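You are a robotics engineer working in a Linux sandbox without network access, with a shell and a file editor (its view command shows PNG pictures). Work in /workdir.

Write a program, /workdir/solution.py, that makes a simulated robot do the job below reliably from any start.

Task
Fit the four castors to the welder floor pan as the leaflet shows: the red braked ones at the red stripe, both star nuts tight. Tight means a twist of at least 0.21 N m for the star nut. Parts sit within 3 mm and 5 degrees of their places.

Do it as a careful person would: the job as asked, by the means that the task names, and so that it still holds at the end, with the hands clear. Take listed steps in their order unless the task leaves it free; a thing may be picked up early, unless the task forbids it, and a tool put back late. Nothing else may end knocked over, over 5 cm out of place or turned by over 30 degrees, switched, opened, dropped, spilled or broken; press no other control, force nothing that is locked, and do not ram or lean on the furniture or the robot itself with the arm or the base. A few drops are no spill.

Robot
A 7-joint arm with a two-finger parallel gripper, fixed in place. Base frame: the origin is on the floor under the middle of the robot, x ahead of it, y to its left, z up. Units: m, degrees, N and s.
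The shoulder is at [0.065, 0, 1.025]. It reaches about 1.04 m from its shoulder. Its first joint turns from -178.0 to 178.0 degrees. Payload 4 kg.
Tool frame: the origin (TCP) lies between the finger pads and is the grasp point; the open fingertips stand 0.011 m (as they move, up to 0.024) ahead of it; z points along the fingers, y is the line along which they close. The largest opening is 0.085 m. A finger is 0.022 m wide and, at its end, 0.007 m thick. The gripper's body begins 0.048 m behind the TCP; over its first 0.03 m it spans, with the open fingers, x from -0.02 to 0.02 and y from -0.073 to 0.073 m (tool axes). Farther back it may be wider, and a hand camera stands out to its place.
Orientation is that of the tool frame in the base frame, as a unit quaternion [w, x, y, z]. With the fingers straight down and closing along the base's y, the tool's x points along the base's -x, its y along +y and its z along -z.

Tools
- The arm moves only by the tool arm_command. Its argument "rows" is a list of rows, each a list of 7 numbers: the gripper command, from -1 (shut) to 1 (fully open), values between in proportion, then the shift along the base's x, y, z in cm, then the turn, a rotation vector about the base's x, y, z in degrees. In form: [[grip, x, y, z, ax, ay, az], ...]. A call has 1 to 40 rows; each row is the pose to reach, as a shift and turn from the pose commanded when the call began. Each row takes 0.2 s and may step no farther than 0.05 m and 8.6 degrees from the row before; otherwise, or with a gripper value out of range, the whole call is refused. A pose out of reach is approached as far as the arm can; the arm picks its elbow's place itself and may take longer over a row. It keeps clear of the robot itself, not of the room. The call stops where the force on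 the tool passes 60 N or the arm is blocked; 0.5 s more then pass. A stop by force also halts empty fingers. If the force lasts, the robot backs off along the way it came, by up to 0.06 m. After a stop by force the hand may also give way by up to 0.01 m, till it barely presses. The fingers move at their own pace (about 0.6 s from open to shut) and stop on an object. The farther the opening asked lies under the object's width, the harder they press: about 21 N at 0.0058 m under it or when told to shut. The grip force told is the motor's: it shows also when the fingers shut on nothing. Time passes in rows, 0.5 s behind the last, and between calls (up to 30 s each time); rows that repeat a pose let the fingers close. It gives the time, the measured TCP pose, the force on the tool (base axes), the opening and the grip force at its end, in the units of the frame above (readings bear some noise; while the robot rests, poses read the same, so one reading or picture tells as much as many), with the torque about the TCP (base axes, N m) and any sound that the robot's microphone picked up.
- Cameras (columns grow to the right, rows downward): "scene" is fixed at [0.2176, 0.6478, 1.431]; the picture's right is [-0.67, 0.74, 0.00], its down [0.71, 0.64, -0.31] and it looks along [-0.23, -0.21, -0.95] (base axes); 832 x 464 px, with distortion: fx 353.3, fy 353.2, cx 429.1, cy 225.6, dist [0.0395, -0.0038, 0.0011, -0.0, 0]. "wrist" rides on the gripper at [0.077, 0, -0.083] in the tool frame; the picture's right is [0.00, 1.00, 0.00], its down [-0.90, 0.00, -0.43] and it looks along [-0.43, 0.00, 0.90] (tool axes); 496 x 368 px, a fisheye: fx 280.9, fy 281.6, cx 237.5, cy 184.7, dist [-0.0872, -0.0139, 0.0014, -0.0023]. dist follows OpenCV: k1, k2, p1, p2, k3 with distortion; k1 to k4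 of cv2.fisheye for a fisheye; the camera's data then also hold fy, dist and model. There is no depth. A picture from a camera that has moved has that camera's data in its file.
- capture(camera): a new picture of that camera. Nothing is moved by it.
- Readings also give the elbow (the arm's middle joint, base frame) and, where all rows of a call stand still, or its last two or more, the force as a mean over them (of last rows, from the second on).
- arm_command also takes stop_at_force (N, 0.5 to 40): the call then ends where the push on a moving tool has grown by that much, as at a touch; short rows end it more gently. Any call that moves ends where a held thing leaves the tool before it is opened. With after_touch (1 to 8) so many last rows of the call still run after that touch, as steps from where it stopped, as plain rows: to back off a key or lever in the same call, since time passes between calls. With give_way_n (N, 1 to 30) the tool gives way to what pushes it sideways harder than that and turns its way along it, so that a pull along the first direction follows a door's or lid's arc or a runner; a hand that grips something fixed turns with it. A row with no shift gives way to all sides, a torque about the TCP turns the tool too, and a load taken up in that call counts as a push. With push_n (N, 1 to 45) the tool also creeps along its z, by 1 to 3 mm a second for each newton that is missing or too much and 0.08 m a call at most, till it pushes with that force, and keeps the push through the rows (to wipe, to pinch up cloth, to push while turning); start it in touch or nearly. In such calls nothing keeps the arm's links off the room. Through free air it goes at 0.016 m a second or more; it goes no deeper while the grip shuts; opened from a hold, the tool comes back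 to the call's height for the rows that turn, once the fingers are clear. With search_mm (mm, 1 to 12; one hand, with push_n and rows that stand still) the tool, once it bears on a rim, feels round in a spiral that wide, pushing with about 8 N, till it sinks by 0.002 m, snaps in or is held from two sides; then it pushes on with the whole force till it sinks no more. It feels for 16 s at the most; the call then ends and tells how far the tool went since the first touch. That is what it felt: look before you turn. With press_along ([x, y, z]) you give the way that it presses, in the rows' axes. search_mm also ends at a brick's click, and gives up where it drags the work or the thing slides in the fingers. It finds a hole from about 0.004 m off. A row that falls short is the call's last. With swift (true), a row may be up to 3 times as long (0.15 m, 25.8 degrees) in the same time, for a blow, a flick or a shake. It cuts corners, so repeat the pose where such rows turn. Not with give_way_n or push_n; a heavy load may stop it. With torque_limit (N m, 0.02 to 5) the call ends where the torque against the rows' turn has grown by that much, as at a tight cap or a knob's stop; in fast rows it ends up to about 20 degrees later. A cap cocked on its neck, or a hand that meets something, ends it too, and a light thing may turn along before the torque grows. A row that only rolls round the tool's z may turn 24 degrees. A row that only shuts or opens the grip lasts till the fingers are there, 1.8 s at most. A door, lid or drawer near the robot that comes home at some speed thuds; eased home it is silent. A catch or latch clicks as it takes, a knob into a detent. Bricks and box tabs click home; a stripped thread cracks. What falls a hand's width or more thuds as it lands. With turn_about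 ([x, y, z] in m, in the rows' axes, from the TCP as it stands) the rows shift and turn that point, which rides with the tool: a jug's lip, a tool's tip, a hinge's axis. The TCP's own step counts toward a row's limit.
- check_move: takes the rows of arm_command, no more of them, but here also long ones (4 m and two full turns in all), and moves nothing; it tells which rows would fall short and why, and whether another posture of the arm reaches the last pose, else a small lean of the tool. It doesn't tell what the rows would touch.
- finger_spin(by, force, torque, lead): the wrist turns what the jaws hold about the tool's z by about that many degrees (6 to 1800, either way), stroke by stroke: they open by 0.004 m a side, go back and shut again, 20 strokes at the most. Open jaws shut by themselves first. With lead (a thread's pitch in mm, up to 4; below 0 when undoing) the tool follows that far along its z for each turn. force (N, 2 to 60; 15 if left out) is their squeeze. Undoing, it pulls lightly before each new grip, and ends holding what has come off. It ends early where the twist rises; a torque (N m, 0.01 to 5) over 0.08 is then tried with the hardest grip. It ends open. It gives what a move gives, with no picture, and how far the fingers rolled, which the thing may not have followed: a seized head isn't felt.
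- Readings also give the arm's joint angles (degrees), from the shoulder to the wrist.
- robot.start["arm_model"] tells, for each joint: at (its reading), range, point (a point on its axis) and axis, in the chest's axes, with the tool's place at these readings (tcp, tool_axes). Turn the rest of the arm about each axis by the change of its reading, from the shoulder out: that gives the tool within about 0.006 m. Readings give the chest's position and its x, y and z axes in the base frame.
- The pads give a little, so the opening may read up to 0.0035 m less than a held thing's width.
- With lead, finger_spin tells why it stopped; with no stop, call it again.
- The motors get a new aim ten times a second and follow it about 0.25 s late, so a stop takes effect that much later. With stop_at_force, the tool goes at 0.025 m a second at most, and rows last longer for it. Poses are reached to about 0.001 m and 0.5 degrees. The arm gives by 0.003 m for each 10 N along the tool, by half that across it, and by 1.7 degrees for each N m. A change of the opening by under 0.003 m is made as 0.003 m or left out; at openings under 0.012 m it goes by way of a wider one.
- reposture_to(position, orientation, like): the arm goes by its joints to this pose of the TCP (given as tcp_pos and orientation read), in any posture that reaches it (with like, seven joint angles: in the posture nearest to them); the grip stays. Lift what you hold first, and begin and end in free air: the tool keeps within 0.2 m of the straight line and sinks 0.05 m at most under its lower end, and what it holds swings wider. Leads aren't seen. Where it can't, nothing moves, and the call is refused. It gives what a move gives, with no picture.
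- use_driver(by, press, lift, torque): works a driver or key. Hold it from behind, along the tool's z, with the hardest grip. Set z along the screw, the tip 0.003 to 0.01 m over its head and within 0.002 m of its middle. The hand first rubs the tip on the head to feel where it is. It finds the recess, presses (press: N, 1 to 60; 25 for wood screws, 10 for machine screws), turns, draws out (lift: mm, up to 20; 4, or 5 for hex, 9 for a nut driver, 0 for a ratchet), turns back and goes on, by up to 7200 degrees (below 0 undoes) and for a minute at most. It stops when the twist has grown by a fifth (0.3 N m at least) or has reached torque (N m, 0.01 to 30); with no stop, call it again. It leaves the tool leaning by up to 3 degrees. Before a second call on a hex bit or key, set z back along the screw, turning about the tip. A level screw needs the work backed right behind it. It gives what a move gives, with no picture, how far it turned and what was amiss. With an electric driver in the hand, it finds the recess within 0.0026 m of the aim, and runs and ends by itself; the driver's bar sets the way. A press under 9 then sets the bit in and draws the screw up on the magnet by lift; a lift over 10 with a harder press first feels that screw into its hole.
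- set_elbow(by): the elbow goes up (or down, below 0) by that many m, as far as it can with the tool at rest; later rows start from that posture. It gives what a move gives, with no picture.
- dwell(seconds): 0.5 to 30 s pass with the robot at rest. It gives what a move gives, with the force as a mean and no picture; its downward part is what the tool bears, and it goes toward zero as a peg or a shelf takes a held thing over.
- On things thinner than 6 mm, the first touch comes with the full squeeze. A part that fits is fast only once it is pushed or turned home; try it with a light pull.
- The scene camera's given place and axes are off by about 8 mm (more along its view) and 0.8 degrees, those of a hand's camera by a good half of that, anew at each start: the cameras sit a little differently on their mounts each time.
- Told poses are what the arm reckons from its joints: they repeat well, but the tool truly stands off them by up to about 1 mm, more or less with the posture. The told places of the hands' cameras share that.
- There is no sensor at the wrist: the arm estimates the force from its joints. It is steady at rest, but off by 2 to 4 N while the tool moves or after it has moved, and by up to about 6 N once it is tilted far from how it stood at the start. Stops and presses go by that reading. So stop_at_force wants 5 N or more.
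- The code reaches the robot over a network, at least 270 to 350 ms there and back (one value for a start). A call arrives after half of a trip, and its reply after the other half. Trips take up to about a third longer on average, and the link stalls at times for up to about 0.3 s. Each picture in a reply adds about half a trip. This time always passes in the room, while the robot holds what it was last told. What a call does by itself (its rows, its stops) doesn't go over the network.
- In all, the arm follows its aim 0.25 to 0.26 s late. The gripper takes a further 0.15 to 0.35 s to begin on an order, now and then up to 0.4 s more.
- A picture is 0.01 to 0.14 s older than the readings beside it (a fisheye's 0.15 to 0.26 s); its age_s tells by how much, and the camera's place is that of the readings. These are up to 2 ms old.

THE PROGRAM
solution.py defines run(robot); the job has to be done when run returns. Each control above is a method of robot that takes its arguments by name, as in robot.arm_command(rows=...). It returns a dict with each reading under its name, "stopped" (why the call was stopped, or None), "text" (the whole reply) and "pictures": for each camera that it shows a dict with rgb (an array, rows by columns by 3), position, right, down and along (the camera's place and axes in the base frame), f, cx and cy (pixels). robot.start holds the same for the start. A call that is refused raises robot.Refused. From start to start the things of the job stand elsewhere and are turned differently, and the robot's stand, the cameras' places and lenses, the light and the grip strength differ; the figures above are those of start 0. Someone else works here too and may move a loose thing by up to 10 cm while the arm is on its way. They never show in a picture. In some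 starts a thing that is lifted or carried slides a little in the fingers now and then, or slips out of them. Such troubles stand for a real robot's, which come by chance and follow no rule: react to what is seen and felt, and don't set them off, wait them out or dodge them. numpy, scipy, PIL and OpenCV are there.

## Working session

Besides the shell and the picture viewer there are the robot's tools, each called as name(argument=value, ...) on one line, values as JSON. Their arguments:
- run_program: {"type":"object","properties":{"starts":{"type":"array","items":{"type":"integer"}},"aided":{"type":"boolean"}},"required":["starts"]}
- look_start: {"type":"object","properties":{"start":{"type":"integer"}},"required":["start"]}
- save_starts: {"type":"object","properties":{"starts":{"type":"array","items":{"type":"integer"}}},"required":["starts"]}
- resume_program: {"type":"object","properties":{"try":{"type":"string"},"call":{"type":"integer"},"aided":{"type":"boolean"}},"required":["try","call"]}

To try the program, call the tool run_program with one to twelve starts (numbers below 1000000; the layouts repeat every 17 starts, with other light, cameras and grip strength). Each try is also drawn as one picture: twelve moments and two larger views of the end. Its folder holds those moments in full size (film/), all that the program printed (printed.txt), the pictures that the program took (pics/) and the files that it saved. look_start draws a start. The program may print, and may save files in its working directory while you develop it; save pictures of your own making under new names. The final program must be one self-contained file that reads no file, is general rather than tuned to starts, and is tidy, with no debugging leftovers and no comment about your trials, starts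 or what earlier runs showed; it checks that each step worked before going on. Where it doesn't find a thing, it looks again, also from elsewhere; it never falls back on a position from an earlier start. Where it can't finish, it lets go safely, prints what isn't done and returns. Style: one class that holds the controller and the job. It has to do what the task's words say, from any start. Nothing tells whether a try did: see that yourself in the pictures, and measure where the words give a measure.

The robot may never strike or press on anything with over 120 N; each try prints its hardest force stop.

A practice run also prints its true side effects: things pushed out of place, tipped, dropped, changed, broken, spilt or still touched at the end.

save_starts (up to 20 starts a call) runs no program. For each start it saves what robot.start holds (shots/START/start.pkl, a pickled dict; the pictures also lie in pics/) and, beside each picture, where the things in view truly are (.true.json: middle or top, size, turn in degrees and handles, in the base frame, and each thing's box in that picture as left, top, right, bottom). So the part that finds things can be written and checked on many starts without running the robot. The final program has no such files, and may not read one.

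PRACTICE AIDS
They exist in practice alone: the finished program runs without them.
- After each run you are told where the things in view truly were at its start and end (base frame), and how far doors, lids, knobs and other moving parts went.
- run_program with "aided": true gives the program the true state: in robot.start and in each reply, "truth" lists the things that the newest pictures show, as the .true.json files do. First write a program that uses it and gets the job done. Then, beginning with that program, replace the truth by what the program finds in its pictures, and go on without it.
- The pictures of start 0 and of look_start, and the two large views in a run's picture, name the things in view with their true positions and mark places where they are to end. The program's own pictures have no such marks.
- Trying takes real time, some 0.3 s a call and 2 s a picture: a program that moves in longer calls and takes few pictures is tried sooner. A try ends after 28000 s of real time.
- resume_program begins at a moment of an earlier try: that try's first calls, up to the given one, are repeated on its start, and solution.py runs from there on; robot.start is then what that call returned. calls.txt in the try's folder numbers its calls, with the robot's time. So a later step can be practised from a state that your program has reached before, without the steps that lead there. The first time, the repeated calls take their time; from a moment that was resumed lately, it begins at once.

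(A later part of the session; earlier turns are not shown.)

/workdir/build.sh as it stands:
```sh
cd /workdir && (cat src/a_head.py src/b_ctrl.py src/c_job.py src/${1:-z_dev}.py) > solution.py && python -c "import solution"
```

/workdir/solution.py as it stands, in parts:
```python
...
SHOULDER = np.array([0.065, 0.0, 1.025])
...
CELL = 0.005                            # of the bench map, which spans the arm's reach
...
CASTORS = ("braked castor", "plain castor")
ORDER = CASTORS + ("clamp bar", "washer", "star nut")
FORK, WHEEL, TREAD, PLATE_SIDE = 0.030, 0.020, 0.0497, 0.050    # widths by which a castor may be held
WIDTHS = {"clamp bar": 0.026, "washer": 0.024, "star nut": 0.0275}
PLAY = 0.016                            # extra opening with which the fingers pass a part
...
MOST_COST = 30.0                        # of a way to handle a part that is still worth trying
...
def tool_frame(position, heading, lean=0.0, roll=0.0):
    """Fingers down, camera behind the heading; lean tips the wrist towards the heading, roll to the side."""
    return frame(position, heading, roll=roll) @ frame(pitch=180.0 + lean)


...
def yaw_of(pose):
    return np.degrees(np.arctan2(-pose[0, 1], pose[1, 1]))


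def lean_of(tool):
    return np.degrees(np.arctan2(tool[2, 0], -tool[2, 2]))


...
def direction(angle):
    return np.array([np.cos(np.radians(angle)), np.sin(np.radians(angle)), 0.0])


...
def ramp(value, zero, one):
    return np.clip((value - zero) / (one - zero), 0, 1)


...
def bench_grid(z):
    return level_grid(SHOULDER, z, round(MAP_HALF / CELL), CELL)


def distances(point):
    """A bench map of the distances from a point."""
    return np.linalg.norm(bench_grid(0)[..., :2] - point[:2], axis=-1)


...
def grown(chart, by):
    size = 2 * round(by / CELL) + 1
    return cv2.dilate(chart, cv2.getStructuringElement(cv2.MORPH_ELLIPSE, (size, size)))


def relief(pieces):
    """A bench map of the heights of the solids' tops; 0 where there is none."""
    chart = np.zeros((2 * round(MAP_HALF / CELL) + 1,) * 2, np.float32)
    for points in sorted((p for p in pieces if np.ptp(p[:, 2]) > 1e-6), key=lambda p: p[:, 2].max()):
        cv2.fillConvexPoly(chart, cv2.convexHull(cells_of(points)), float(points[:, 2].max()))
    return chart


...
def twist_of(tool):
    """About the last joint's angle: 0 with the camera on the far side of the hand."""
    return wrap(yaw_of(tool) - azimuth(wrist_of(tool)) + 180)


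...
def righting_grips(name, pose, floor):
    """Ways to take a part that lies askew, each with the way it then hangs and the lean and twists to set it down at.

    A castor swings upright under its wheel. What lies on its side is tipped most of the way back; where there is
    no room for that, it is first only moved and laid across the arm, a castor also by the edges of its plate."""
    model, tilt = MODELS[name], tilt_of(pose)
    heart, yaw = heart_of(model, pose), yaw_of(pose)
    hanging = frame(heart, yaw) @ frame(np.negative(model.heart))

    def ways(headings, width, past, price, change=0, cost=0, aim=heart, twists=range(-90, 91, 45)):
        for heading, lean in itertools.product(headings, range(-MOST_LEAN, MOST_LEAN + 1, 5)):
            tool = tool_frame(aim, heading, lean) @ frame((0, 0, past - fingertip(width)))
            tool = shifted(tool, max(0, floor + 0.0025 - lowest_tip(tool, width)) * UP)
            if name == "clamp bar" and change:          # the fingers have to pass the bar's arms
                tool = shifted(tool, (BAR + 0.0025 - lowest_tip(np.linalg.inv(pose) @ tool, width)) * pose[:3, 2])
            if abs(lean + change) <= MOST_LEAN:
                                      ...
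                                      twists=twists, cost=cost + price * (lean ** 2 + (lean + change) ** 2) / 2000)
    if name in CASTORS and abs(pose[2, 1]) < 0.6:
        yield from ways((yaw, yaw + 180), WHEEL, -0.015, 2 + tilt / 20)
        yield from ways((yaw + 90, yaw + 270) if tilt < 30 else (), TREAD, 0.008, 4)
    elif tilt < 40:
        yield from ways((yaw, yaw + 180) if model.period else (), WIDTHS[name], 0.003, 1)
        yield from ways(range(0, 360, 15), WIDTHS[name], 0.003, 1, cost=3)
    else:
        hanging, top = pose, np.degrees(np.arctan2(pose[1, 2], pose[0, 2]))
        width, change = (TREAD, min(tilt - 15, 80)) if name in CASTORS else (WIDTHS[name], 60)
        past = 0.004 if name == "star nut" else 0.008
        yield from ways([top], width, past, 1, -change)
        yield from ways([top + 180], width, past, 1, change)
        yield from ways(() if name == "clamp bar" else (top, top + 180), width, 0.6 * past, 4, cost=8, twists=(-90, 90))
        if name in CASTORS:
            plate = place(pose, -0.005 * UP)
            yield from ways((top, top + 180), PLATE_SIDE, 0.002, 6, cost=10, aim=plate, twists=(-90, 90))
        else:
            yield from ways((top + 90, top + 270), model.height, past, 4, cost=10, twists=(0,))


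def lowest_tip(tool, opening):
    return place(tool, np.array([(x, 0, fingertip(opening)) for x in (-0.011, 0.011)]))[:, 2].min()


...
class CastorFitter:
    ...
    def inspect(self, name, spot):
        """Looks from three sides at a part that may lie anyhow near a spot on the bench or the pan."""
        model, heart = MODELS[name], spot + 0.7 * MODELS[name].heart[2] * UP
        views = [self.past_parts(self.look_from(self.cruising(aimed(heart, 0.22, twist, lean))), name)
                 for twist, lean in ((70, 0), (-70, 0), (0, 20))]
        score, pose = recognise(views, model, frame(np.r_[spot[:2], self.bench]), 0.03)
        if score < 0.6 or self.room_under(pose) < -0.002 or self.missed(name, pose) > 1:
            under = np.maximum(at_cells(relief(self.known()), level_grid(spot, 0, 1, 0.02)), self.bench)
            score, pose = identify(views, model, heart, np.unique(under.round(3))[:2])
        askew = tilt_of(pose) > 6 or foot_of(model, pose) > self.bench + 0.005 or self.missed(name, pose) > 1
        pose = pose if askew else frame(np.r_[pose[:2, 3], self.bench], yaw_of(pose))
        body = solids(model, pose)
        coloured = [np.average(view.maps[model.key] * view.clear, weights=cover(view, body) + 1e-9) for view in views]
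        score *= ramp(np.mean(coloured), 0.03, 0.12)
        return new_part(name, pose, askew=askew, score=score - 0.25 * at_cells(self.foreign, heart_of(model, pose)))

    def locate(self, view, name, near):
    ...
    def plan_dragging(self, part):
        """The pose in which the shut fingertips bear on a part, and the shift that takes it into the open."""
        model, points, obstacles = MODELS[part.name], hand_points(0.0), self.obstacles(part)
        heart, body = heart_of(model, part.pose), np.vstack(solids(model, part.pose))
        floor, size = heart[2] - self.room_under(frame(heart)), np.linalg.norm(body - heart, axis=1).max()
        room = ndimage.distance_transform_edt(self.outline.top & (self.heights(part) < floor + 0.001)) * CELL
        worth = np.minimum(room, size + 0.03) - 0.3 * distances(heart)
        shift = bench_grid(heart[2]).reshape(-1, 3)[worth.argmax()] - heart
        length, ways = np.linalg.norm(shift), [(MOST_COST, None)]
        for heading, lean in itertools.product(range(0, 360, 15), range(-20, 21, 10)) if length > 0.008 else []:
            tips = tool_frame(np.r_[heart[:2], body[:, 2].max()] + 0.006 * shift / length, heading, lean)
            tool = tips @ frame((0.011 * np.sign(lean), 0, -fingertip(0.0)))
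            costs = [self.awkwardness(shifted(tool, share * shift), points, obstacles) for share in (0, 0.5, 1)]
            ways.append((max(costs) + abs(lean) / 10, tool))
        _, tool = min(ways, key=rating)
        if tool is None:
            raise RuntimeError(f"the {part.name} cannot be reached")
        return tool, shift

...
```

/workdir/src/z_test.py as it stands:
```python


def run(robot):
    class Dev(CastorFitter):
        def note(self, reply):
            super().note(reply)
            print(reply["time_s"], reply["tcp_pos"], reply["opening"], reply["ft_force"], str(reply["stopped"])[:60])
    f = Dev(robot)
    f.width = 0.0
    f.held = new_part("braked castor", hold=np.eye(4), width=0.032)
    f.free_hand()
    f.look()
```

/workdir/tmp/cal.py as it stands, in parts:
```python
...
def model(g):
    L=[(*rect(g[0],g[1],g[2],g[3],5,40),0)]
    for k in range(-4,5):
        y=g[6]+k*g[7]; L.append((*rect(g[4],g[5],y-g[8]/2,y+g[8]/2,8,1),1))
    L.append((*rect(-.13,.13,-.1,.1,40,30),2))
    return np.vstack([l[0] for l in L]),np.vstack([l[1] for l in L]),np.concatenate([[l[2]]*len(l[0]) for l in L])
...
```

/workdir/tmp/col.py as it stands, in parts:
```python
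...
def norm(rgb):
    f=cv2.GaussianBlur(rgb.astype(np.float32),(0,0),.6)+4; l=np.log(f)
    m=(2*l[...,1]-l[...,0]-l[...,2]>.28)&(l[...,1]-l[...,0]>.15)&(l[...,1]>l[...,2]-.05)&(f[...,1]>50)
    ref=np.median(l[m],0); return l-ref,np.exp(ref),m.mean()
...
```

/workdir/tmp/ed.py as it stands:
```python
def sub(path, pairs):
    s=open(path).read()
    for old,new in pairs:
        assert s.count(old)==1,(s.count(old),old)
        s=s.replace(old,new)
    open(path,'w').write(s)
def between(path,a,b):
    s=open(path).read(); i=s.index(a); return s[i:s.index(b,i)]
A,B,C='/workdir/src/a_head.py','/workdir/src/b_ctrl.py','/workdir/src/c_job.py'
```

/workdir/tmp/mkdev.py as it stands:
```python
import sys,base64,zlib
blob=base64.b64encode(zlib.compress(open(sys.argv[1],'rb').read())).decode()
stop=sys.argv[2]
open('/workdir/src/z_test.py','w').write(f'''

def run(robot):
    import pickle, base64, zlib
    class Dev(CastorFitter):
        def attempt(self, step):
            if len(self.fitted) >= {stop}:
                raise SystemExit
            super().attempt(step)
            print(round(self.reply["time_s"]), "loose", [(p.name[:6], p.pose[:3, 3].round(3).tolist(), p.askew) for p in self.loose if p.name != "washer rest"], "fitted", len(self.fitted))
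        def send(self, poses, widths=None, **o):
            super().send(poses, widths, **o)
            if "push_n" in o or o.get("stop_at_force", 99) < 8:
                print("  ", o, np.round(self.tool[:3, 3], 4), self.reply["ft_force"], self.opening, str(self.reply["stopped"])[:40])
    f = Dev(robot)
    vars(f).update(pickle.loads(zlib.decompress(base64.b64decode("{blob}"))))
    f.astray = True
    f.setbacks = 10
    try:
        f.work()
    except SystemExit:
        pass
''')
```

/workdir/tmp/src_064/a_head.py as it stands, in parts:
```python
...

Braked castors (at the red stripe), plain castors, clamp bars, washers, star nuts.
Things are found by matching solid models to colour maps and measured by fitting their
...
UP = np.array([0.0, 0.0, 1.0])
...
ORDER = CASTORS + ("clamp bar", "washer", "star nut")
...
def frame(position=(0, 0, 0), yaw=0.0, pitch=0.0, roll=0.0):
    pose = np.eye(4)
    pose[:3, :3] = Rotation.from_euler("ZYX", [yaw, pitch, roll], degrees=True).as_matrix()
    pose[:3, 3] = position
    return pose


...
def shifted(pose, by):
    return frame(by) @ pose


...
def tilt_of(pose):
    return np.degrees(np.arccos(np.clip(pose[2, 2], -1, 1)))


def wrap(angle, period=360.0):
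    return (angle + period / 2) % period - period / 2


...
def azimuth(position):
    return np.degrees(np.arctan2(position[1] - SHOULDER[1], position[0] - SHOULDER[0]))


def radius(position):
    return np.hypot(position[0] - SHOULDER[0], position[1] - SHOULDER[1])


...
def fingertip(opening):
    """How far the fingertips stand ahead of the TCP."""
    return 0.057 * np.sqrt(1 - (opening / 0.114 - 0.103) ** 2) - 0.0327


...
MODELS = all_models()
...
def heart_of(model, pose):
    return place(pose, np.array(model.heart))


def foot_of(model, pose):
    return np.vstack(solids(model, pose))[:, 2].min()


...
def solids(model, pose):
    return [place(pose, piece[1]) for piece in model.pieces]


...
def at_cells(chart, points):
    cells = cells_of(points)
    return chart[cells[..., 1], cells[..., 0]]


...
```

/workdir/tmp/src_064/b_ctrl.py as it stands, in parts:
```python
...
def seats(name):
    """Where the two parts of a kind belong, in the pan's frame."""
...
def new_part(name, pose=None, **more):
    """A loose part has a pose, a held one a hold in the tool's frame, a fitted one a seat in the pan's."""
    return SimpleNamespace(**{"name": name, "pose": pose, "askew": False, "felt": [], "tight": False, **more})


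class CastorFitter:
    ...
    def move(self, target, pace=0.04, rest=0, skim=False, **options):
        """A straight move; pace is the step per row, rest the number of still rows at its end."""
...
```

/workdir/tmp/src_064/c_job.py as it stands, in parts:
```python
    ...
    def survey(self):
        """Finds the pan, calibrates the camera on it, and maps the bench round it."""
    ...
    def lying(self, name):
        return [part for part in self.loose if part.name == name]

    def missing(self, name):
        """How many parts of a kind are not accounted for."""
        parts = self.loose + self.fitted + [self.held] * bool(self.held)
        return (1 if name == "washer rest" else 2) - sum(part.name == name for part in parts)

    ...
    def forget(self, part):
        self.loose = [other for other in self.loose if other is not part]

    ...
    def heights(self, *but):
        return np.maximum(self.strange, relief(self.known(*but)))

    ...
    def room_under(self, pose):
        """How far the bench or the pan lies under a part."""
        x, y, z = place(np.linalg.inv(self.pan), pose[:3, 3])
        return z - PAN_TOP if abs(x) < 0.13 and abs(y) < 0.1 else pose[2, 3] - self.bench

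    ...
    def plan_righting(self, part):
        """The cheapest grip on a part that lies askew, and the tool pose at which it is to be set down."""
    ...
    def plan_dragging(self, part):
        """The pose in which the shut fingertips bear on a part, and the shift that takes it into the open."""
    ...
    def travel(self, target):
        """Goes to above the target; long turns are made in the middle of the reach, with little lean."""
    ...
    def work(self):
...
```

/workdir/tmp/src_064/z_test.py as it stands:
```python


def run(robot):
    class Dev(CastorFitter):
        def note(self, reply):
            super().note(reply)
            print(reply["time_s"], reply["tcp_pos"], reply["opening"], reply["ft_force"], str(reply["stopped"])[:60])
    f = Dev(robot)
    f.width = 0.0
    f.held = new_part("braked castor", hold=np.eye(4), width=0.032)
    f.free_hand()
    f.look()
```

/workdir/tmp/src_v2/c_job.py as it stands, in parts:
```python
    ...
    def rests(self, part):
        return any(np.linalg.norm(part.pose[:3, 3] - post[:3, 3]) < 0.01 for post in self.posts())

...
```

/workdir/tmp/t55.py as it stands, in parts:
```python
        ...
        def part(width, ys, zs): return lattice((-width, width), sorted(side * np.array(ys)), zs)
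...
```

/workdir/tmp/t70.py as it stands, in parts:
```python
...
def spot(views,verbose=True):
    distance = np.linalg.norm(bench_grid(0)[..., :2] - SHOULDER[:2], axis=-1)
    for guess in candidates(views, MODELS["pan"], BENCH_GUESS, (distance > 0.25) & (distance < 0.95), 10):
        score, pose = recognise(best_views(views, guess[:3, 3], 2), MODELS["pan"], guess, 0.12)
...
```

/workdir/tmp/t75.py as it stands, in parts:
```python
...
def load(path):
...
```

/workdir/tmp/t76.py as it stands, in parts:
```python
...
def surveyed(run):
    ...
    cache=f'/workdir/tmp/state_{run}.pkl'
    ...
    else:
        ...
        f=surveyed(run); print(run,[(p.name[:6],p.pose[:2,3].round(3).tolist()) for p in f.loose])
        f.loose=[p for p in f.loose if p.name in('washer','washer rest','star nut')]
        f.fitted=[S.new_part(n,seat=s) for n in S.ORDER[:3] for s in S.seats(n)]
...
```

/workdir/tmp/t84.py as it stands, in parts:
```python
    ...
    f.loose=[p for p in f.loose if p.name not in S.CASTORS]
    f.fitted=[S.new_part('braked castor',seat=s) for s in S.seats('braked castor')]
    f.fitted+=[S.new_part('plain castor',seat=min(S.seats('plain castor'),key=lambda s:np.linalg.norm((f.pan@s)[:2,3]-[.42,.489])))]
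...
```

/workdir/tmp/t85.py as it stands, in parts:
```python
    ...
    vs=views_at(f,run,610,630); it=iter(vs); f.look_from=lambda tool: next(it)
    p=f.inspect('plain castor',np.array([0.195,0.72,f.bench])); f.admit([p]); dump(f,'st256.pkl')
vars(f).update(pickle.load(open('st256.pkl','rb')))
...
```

View /workdir/tmp/m.png

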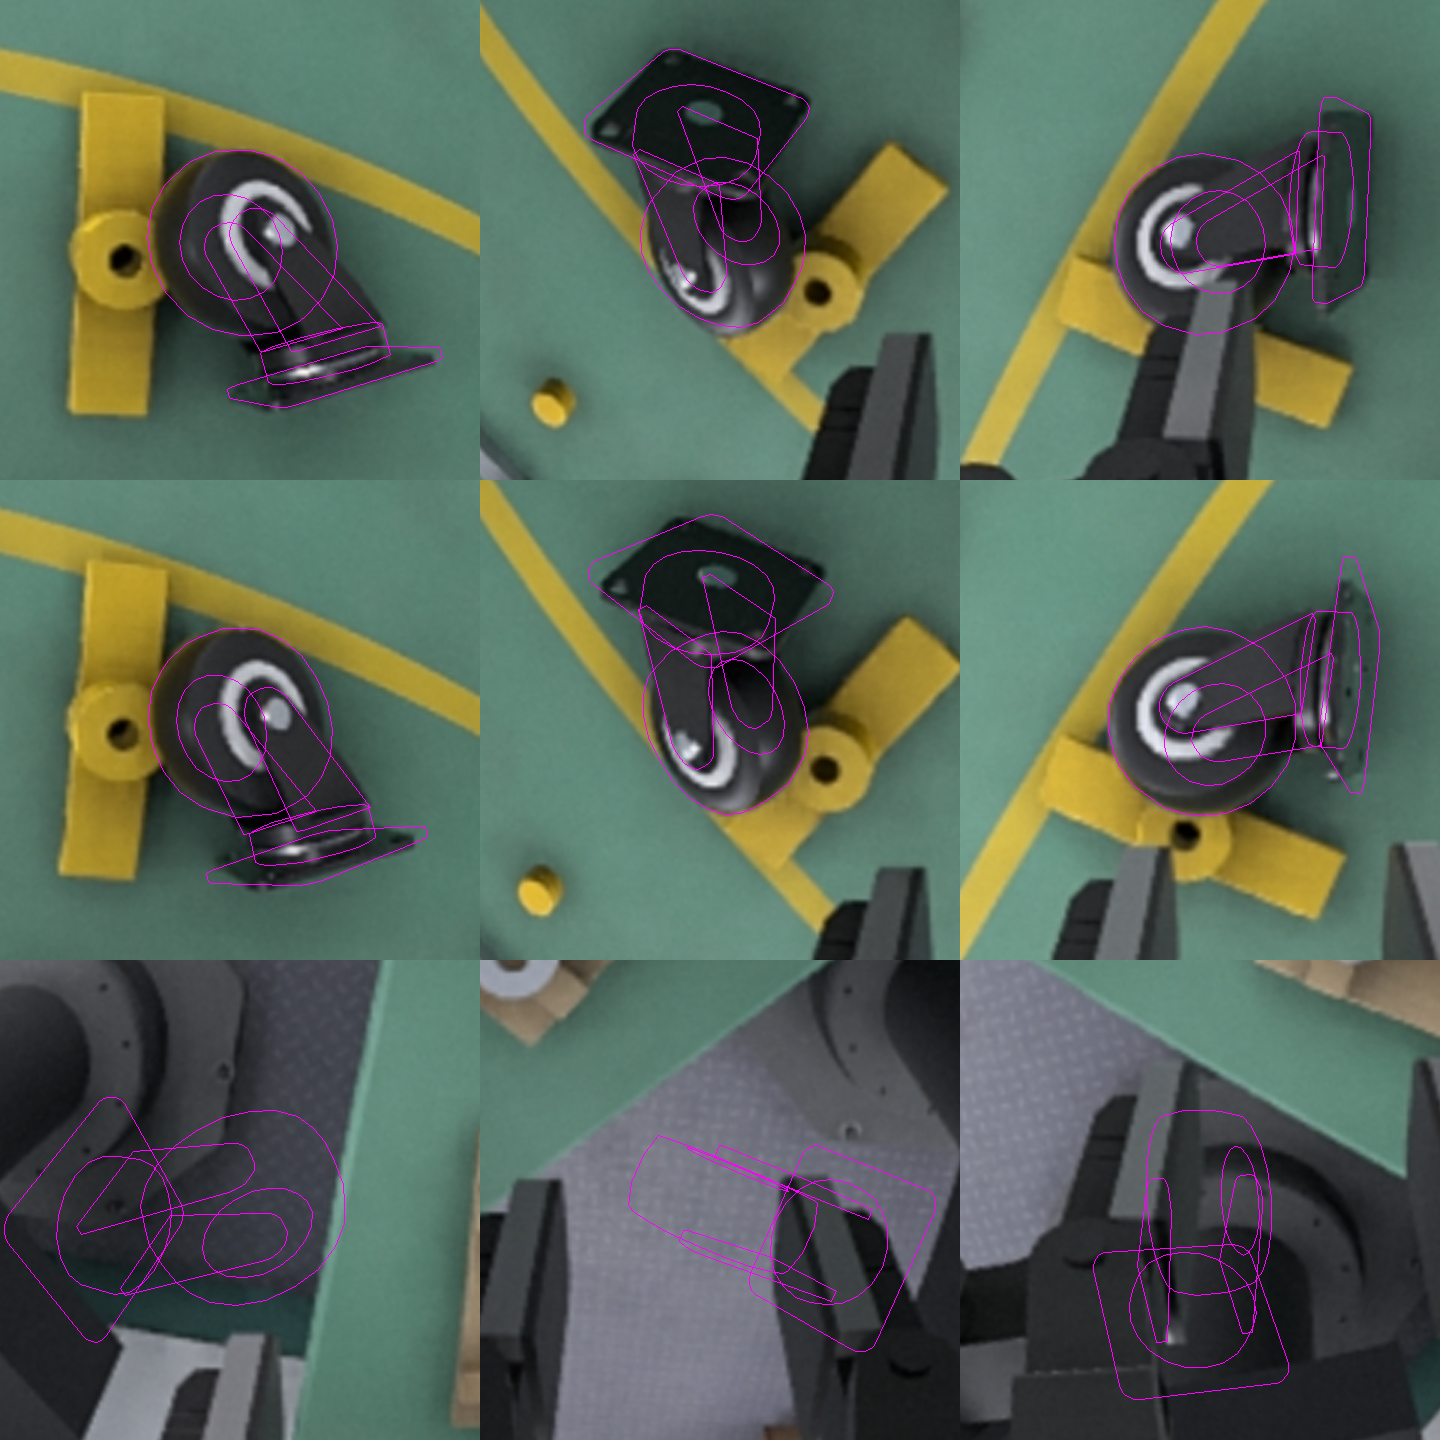

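```bash
cd /workdir/tmp; ls state_*.pkl; cat > t86.py <<'EOF'
# how often is there no plan for a fallen part near where parts are picked?
from t76 import *
import sys,collections
rng=np.random.default_rng(int(sys.argv[1])); N=int(sys.argv[2])
runs=[p[6:-4] for p in sorted(glob.glob('state_*.pkl'))]
tally=collections.Counter()
def fallen(name,spot,floor):
    m=S.MODELS[name]; pitch,roll=m.rests[rng.integers(1,len(m.rests))]
    pose=S.frame(spot,rng.uniform(0,360),pitch,roll)@S.frame(np.negative(m.heart))
    return S.shifted(pose,(floor-S.foot_of(m,pose))*S.UP)
states=[]
for run in runs:
    try:
        f=surveyed(run); f.heights(); states.append((run,f,list(f.loose)))
    except Exception as e: print('skip',run,e)
for k in range(N):
    run,f,loose=states[rng.integers(len(states))]
    name=str(rng.choice(['braked castor','plain castor','plain castor','braked castor','clamp bar','star nut']))
    stage=S.ORDER.index(name)
    f.fitted=[S.new_part(n,seat=s) for n in S.ORDER[:stage] for s in S.seats(n)]
    f.loose=[p for p in loose if p.name not in S.ORDER[:stage]]
    own=f.lying(name); p0=own[rng.integers(len(own))]; f.forget(p0)
    for _ in range(50):
        t=rng.uniform(0,1)**3; spot=p0.pose[:3,3]*(1-t)+(f.pan@S.seats(name)[rng.integers(2)])[:3,3]*t+np.r_[rng.normal(0,0.03,2),0]
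        spot[2]=f.bench; floor=f.bench-f.room_under(S.frame(spot))
        pose=fallen(name,spot,floor); body=np.vstack(S.solids(S.MODELS[name],pose))
        dense=np.vstack([body]+[(body+S.heart_of(S.MODELS[name],pose)*j)/(j+1) for j in (0.5,2)])
        if (dense[:,2]>S.at_cells(f.heights(),dense)-0.001).all() and S.at_cells(f.outline.top,body).all(): break
    else: continue
    p=S.new_part(name,pose,askew=True); f.loose.append(p)
    g,end=f.plan_righting(p); kind='grip %.3f'%g.width if g else None
    if g is None:
        try: t,s=f.plan_dragging(p); kind='drag'
        except RuntimeError: kind='NONE'
        print(kind,run,name,'r %.2f'%S.radius(spot),'floor %.3f'%(floor-f.bench),'side' if abs(pose[2,1])>0.6 else 'front/back','top rel %.0f'%S.wrap(np.degrees(np.arctan2(pose[1,2],pose[0,2]))-S.azimuth(spot)),flush=True)
    tally[name[-6:],kind]+=1
print(sorted(tally.items()))
EOF
export OMP_NUM_THREADS=1 OPENBLAS_NUM_THREADS=1; (time python t86.py 1 300 > o1.txt 2>&1 &  python t86.py 2 300 > o2.txt 2>&1; wait); cat o1.txt o2.txt | sort | cut -c1-400
```

```text
state_037_start202.pkl
state_037_start203.pkl
state_039_start227.pkl
state_039_start231.pkl
state_064_start256.pkl
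NONE 037_start202 braked castor r 0.73 floor 0.000 front/back top rel 101
NONE 037_start202 plain castor r 0.74 floor 0.000 side top rel -139
NONE 037_start202 plain castor r 0.80 floor 0.000 front/back top rel 63
NONE 037_start202 plain castor r 0.80 floor 0.000 side top rel 85
NONE 037_start202 plain castor r 0.81 floor 0.000 front/back top rel -104
NONE 037_start202 plain castor r 0.83 floor 0.000 front/back top rel 66
NONE 037_start202 plain castor r 0.86 floor 0.000 front/back top rel -80
NONE 039_start227 plain castor r 0.84 floor 0.000 side top rel 99
NONE 039_start231 plain castor r 0.83 floor 0.000 side top rel 70
NONE 064_start256 clamp bar r 0.82 floor 0.000 side top rel 53
NONE 064_start256 plain castor r 0.79 floor 0.000 front/back top rel -101
[(('ar nut', 'drag'), 1), (('ar nut', 'grip 0.013'), 1), (('ar nut', 'grip 0.028'), 33), (('castor', 'NONE'), 6), (('castor', 'drag'), 7), (('castor', 'grip 0.020'), 111), (('castor', 'grip 0.050'), 96), (('mp bar', 'NONE'), 1), (('mp bar', 'drag'), 4), (('mp bar', 'grip 0.017'), 15), (('mp bar', 'grip 0.026'), 25)]
[(('ar nut', 'drag'), 1), (('ar nut', 'grip 0.013'), 3), (('ar nut', 'grip 0.028'), 42), (('castor', 'NONE'), 4), (('castor', 'drag'), 10), (('castor', 'grip 0.020'), 97), (('castor', 'grip 0.050'), 90), (('mp bar', 'drag'), 5), (('mp bar', 'grip 0.017'), 21), (('mp bar', 'grip 0.026'), 27)]
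drag 037_start202 braked castor r 0.76 floor 0.000 front/back top rel 73
drag 037_start202 braked castor r 0.77 floor 0.000 side top rel 111
drag 037_start202 braked castor r 0.80 floor 0.000 side top rel 116
drag 037_start202 clamp bar r 0.50 floor 0.020 side top rel 110
drag 037_start202 clamp bar r 0.55 floor 0.000 side top rel -79
drag 037_start202 clamp bar r 0.56 floor 0.020 side top rel -117
drag 037_start202 plain castor r 0.67 floor 0.020 side top rel 146
drag 037_start203 plain castor r 0.75 floor 0.000 front/back top rel -100
drag 037_start203 star nut r 0.40 floor 0.000 side top rel 131
drag 039_start227 clamp bar r 0.44 floor 0.000 side top rel 42
drag 039_start227 clamp bar r 0.47 floor 0.000 side top rel 170
drag 039_start227 plain castor r 0.73 floor 0.000 front/back top rel -88
drag 039_start227 plain castor r 0.75 floor 0.000 side top rel -110
drag 039_start227 plain castor r 0.78 floor 0.000 front/back top rel 102
drag 039_start227 plain castor r 0.81 floor 0.000 front/back top rel 74
drag 039_start231 plain castor r 0.73 floor 0.000 front/back top rel -94
drag 039_start231 plain castor r 0.77 floor 0.000 front/back top rel 91
drag 039_start231 plain castor r 0.79 floor 0.000 side top rel 78
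drag 039_start231 plain castor r 0.80 floor 0.000 front/back top rel 102
drag 039_start231 plain castor r 0.80 floor 0.000 side top rel 102
drag 039_start231 plain castor r 0.81 floor 0.000 front/back top rel 109
drag 064_start256 clamp bar r 0.39 floor 0.000 side top rel -105
drag 064_start256 clamp bar r 0.41 floor 0.000 side top rel -151
drag 064_start256 clamp bar r 0.41 floor 0.000 side top rel -158
drag 064_start256 clamp bar r 0.48 floor 0.000 side top rel -66
drag 064_start256 plain castor r 0.76 floor 0.000 front/back top rel 87
drag 064_start256 plain castor r 0.82 floor 0.000 front/back top rel 96
drag 064_start256 star nut r 0.50 floor 0.000 side top rel -126
real	1m11.100s
user	1m5.654s
sys	0m4.229s
```

```bash
cd /workdir/tmp; cat > e90.py <<'EOF'
from ed import *
sub(A,[("""FORK, WHEEL, TREAD, PLATE_SIDE = 0.030, 0.020, 0.0497, 0.050    # widths by which a castor may be held
""","""FORK, WHEEL, TREAD, PLATE_SIDE, ENDS = 0.030, 0.020, 0.0497, 0.050, 0.069   # widths by which a castor may be held
""")])
sub(B,[("""    no room for that, it is first only moved and laid across the arm, a castor also by the edges of its plate.\"\"\"
""","""    no room or reach for that, it is first only moved and laid across the arm, by whichever sides are free.\"\"\"
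"""),
("""    heart, yaw = heart_of(model, pose), yaw_of(pose)
    hanging =""","""    heart, yaw, top = heart_of(model, pose), yaw_of(pose), np.degrees(np.arctan2(pose[1, 2], pose[0, 2]))
    hanging ="""),
("""        hanging, top = pose, np.degrees(np.arctan2(pose[1, 2], pose[0, 2]))
""","""        hanging = pose
"""),
("""            yield from ways((top + 90, top + 270), model.height, past, 4, cost=10, twists=(0,))
""","""            yield from ways((top + 90, top + 270), model.height, past, 4, cost=10, twists=(0,))
    if name in CASTORS and tilt >= 40:
        hanging, middle = pose, heart - 0.0125 * direction(top)
        yield from ways((top + 90, top + 270), ENDS, 0.006, 4, cost=12, aim=middle, twists=(0,))
""")])
sub(C,[("""        worth = np.minimum(room, size + 0.03) - 0.3 * distances(heart)
        shift = bench_grid(heart[2]).reshape(-1, 3)[worth.argmax()] - heart
        length, ways = np.linalg.norm(shift), [(MOST_COST, None)]
        for heading, lean in itertools.product(range(0, 360, 15), range(-20, 21, 10)) if length > 0.008 else []:
            tips = tool_frame(np.r_[heart[:2], body[:, 2].max()] + 0.006 * shift / length, heading, lean)
""","""        shifts = bench_grid(heart[2]) - heart
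        narrowest = np.min([at_cells(room, heart + share * shifts) for share in (0, 0.25, 0.5, 0.75)], 0)
        worth = np.minimum(room, size + 0.03) + np.minimum(narrowest, size) - 0.3 * distances(heart)
        shift = shifts.reshape(-1, 3)[np.argmax(worth - np.maximum(distances(SHOULDER) - 0.66, 0))]
        crown = at_cells(grown(relief(solids(model, part.pose)), CELL), heart)
        length, ways = np.linalg.norm(shift), [(MOST_COST, None)]
        for heading, lean in itertools.product(range(0, 360, 15), range(-40, 41, 10)) if length > 0.008 else []:
            tips = tool_frame(np.r_[heart[:2], crown] + 0.006 * shift / length, heading, lean)
"""),
("""        score *= ramp(np.mean(coloured), 0.03, 0.12)
        return new_part(name, pose, askew=askew, score=score - 0.25 * at_cells(self.foreign, heart_of(model, pose)))
""","""        score *= ramp(np.mean(coloured), 0.03, 0.12) * at_cells(self.outline.top, heart_of(model, pose))
        return new_part(name, pose, askew=askew, score=score - 0.25 * at_cells(self.foreign, heart_of(model, pose)))
""")])
EOF
python e90.py; cd ..; sh build.sh z_final; awk 'length>120' solution.py; cd tmp
export OMP_NUM_THREADS=1 OPENBLAS_NUM_THREADS=1; (time python t86.py 1 300 > o1.txt 2>&1 &  python t86.py 2 300 > o2.txt 2>&1; wait); cat o1.txt o2.txt | sort | cut -c1-400
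cat > t87.py <<'EOF'
from t84 import *
f=surveyed('064_start256'); vars(f).update(pickle.load(open('st256.pkl','rb'))); p=f.loose[-1]
g,end=f.plan_righting(p); print(g.width,g.cost,S.lean_of(g.tool),S.twist_of(g.tool),g.tool[:3,3],end[:3,3],S.lean_of(end),S.lowest_tip(g.tool,g.width)-f.bench)
t,s=f.plan_dragging(p); print('drag',t[:3,3],S.lean_of(t),s)
print(S.at_cells(f.outline.top,np.array([0.121,0.325,0.767])))
EOF
python t87.py; grep -n "" ../runs/064_start256/calls.txt | sed -n 262,274p
```

```text
[(('ar nut', 'drag'), 1), (('ar nut', 'grip 0.013'), 1), (('ar nut', 'grip 0.028'), 33), (('castor', 'drag'), 4), (('castor', 'grip 0.020'), 110), (('castor', 'grip 0.050'), 95), (('castor', 'grip 0.069'), 11), (('mp bar', 'drag'), 5), (('mp bar', 'grip 0.017'), 15), (('mp bar', 'grip 0.026'), 25)]
[(('ar nut', 'drag'), 1), (('ar nut', 'grip 0.013'), 3), (('ar nut', 'grip 0.028'), 42), (('castor', 'drag'), 3), (('castor', 'grip 0.020'), 97), (('castor', 'grip 0.050'), 89), (('castor', 'grip 0.069'), 12), (('mp bar', 'drag'), 5), (('mp bar', 'grip 0.017'), 21), (('mp bar', 'grip 0.026'), 27)]
drag 037_start202 clamp bar r 0.50 floor 0.020 side top rel 110
drag 037_start202 clamp bar r 0.55 floor 0.000 side top rel -79
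drag 037_start202 clamp bar r 0.56 floor 0.020 side top rel -117
drag 037_start202 plain castor r 0.74 floor 0.000 side top rel -139
drag 037_start202 plain castor r 0.80 floor 0.000 front/back top rel 63
drag 037_start202 plain castor r 0.86 floor 0.000 front/back top rel -80
drag 037_start203 star nut r 0.40 floor 0.000 side top rel 131
drag 039_start227 clamp bar r 0.44 floor 0.000 side top rel 42
drag 039_start227 clamp bar r 0.47 floor 0.000 side top rel 170
drag 039_start227 plain castor r 0.84 floor 0.000 side top rel 99
drag 039_start231 plain castor r 0.73 floor 0.000 front/back top rel -94
drag 039_start231 plain castor r 0.80 floor 0.000 side top rel 102
drag 039_start231 plain castor r 0.83 floor 0.000 side top rel 70
drag 064_start256 clamp bar r 0.39 floor 0.000 side top rel -105
drag 064_start256 clamp bar r 0.41 floor 0.000 side top rel -151
drag 064_start256 clamp bar r 0.41 floor 0.000 side top rel -158
drag 064_start256 clamp bar r 0.48 floor 0.000 side top rel -66
drag 064_start256 clamp bar r 0.82 floor 0.000 side top rel 53
drag 064_start256 star nut r 0.50 floor 0.000 side top rel -126
0.069 12.4 10.000000000000005 -4.603171008713332 [0.189 0.731 0.757] [0.087 0.598 0.759] 10.000000000000005 0.007909791027404411
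drag [0.175 0.738 0.792] 10.000000000000005 [-0.082 -0.111  0.   ]
False
262:262 549.1 s arm_command
263:263 550.9 s arm_command
264:264 552.3 s arm_command
265:265 553.8 s arm_command
266:266 555.2 s arm_command
267:267 556.9 s arm_command
268:268 557.2 s capture
269:269 560.4 s arm_command
270:270 560.7 s capture
271:271 563.3 s arm_command
272:272 564.7 s arm_command
273:273 565.1 s capture
274:274 567.4 s arm_command
real	1m49.273s
user	1m45.382s
sys	0m1.745s
```

```bash
cd /workdir/tmp; cat > e91.py <<'EOF'
from ed import *
sub(C,[("""for share in (0, 0.25, 0.5, 0.75)], 0)
        worth = np.minimum(room, size + 0.03) + np.minimum(narrowest, size) - 0.3 * distances(heart)
""","""for share in np.arange(0, 1, 0.125)], 0)
        worth = np.minimum(room, size + 0.03) + 4 * np.minimum(narrowest, size) - 0.3 * distances(heart)
""")])
EOF
python e91.py; cd ..; sh build.sh z_final; cd tmp; export OMP_NUM_THREADS=1 OPENBLAS_NUM_THREADS=1; python t87.py;  python t83.py | grep -i drag; python mkdev.py dev_256.pkl 4; cd ..; sh build.sh z_test
```

```text
0.069 12.4 10.000000000000005 -4.603171008713332 [0.189 0.731 0.757] [0.087 0.598 0.759] 10.000000000000005 0.007909791027404411
drag [0.175 0.738 0.792] 10.000000000000005 [-0.082 -0.111  0.   ]
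False
drag [0.354 0.295 0.781] -7.016709298534876e-15 [ 0.039 -0.065  0.   ]
drag [0.344 0.28  0.771] -7.016709298534876e-15 -45.08203780014969 [ 0.056 -0.033  0.   ]
drag [0.433 0.46  0.777] 10.000000000000005 42.11632128262369 [-0.021  0.031  0.   ]
```

resume_program(try="064_start256", call=263)

```text
start 256: the program ran to its end; ended at 941 s after 154 calls; force stops 0; side effects: none; picture: runs/065_start256/film.png
truly, at the start (base frame, m): welder floor pan middle [0.311, 0.513, 0.756], turned -49.0 degrees; braked castor middle [0.438, 0.366, 0.732], turned -150.0 degrees; braked castor middle [0.068, 0.612, 0.732], turned -106.0 degrees; clamp bar middle [0.169, 0.707, 0.739], turned 52.0 degrees; wide washer middle [0.179, 0.387, 0.746], turned -36.0 degrees; plain castor middle [0.242, 0.741, 0.732], turned -124.0 degrees; plain castor middle [0.514, 0.407, 0.732], turned 20.0 degrees; clamp bar middle [0.441, 0.194, 0.739], turned 179.0 degrees; wide washer middle [0.225, 0.353, 0.746], turned -36.0 degrees; star nut middle [0.083, 0.443, 0.736], turned 51.0 degrees; star nut middle [0.388, 0.28, 0.736], turned -24.0 degrees; braked castor wheel middle [0.426, 0.359, 0.771], turned to -0.0 degrees (shut 0.0, open 360.0); braked castor pedal middle [0.408, 0.349, 0.742], turned to -0.0 degrees (shut 0.0, open 24.0); braked castor fork middle [0.434, 0.363, 0.752], turned to 0.0 degrees (shut 0.0, open 360.0); washer rest middle [0.202, 0.37, 0.737], turned -36.0 degrees; plain castor wheel middle [0.528, 0.412, 0.771], turned to -0.0 degrees (shut 0.0, open 360.0)
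truly, at the end (base frame, m): welder floor pan middle [0.311, 0.513, 0.756], turned -49.0 degrees; braked castor middle [0.203, 0.537, 0.752], turned -139.0 degrees; braked castor middle [0.301, 0.623, 0.752], turned 41.0 degrees; clamp bar middle [0.17, 0.704, 0.739], turned 54.0 degrees; wide washer middle [0.179, 0.387, 0.746], turned -36.0 degrees; plain castor middle [0.321, 0.401, 0.752], turned -139.0 degrees; plain castor middle [0.42, 0.489, 0.752], turned 41.0 degrees; clamp bar middle [0.441, 0.194, 0.739], turned 179.0 degrees; wide washer middle [0.225, 0.353, 0.746], turned -36.0 degrees; star nut middle [0.083, 0.443, 0.736], turned 51.0 degrees; star nut middle [0.388, 0.28, 0.736], turned -24.0 degrees; plain castor wheel middle [0.311, 0.392, 0.791], turned to 11.5 degrees (shut 0.0, open 360.0); plain castor fork middle [0.317, 0.398, 0.772], turned to 1.5 degrees (shut 0.0, open 360.0); washer rest middle [0.202, 0.37, 0.737], turned -36.0 degrees; plain castor fork middle [0.424, 0.492, 0.772], turned to -0.4 degrees (shut 0.0, open 360.0); plain castor wheel middle [0.431, 0.498, 0.791], turned to 0.2 degrees (shut 0.0, open 360.0)
truly, parts that move: braked castor wheel turns from 0 (shut) to 360 (open) degrees: -0 at the start, -0.1 to 16.9 on the way, -0.1 at the end; braked castor pedal turns from 0 (shut) to 24 (open) degrees: -0 at the start, -0 to -0 on the way, -0 at the end; braked castor fork turns from 0 (shut) to 360 (open) degrees: 0 at the start, -0.5 to 19.8 on the way, 0.5 at the end; plain castor wheel turns from 0 (shut) to 360 (open) degrees: -0 at the start, -12.3 to 70.3 on the way, 10.9 at the end; plain castor fork turns from 0 (shut) to 360 (open) degrees: 0 at the start, -17.1 to 24.6 on the way, 1.6 at the end; braked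 castor wheel turns from 0 (shut) to 360 (open) degrees: -0 at the start, -0 to -0 on the way, -0 at the end; braked castor wheel turns from 0 (shut) to 360 (open) degrees: -0 at the start, -0 to -0 on the way, -0 at the end; braked castor wheel turns from 0 (shut) to 360 (open) degrees: 0 at the start, 0 to 0 on the way, 0 at the end
709 loose [('clamp ', [0.44, 0.192, 0.73], False), ('clamp ', [0.165, 0.706, 0.73], False), ('star n', [0.387, 0.28, 0.73], False), ('star n', [0.082, 0.442, 0.73], False), ('washer', [0.178, 0.387, 0.745], False), ('washer', [0.224, 0.352, 0.745], False), ('plain ', [0.219, 0.739, 0.754], np.True_)] fitted 3
   {'stop_at_force': 7} [0.0867 0.5997 0.77  ] [-0.9, -0.5, -0.6] 0.0669 stopped in row 8: the force on the tool 
782 loose [('clamp ', [0.44, 0.192, 0.73], False), ('clamp ', [0.165, 0.706, 0.73], False), ('star n', [0.387, 0.28, 0.73], False), ('star n', [0.082, 0.442, 0.73], False), ('washer', [0.178, 0.387, 0.745], False), ('washer', [0.224, 0.352, 0.745], False), ('plain ', [0.126, 0.621, 0.754], np.True_)] fitted 3
   {'stop_at_force': 7} [0.0662 0.6    0.7866] [-3.2, -2.0, -1.4] 0.0513 stopped in row 14: the force on the tool
878 loose [('clamp ', [0.44, 0.192, 0.73], False), ('clamp ', [0.165, 0.706, 0.73], False), ('star n', [0.387, 0.28, 0.73], False), ('star n', [0.082, 0.442, 0.73], False), ('washer', [0.178, 0.387, 0.745], False), ('washer', [0.224, 0.352, 0.745], False), ('plain ', [0.075, 0.591, 0.73], np.False_)] fitted 3
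   {'stop_at_force': 7} [0.3128 0.395  0.7962] [-1.6, -1.1, -1.6] 0.0297 stopped in row 12: the force on the tool
941 loose [('clamp ', [0.44, 0.192, 0.73], False), ('clamp ', [0.165, 0.706, 0.73], False), ('star n', [0.387, 0.28, 0.73], False), ('star n', [0.082, 0.442, 0.73], False), ('washer', [0.178, 0.387, 0.745], False), ('washer', [0.224, 0.352, 0.745], False)] fitted 4
```

```bash
cd /workdir; cat > src/z_test.py <<'EOF'


def run(robot):
    class Dev(CastorFitter):
        forced = False
        def next_kind(self):
            return self.kind
        def fit_one(self, name):
            if not self.missing(name):
                print("standing again"); raise SystemExit
            raise RuntimeError("missing")
        def plan_righting(self, part):
            grip, end = super().plan_righting(part)
            print("  r %.2f tilt %.0f side %.2f top %.0f" % (radius(part.pose[:3, 3]), tilt_of(part.pose), part.pose[2, 1], wrap(np.degrees(np.arctan2(part.pose[1, 2], part.pose[0, 2])) - azimuth(part.pose[:3, 3]))), "score %.2f" % part.score, grip and (grip.width, round(lean_of(grip.tool))))
            if self.forced:
                self.forced = False
                print("  drag", self.plan_dragging(part)[1].round(3))
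                return None, None
            return grip, end
    f = Dev(robot)
    f.survey()
    part = max((p for p in f.loose if p.name in CASTORS), key=lambda p: radius(p.pose[:3, 3]))
    f.kind = part.name
    heart = heart_of(MODELS[part.name], part.pose)
    room = ndimage.distance_transform_edt(f.outline.top & (f.heights(part) == 0)) * CELL
    way = max((direction(azimuth(heart) + s) for s in (90, -90)), key=lambda d: at_cells(room, heart + 0.05 * d))
    f.width = 0.0
    def at(s):
        return tool_frame(np.r_[heart[:2], f.bench + 0.052] + s * way, azimuth(heart) - 180, 25) @ frame((0, 0, -fingertip(0)))
    f.travel(at(-0.05)); f.move(at(-0.05), pace=0.01, rest=1, stop_at_force=10)
    f.move(at(0.035), pace=0.012); f.move(shifted(f.tool, 0.08 * UP))
    f.forced = int(f.bench * 1e6) % 3 == 0
    f.forget(part); f.last_held = heart; f.astray = True; f.setbacks = 9
    try:
        f.work()
    except SystemExit:
        pass
EOF
sh build.sh z_test; python -c "import solution"
```

```text
(no output)
```

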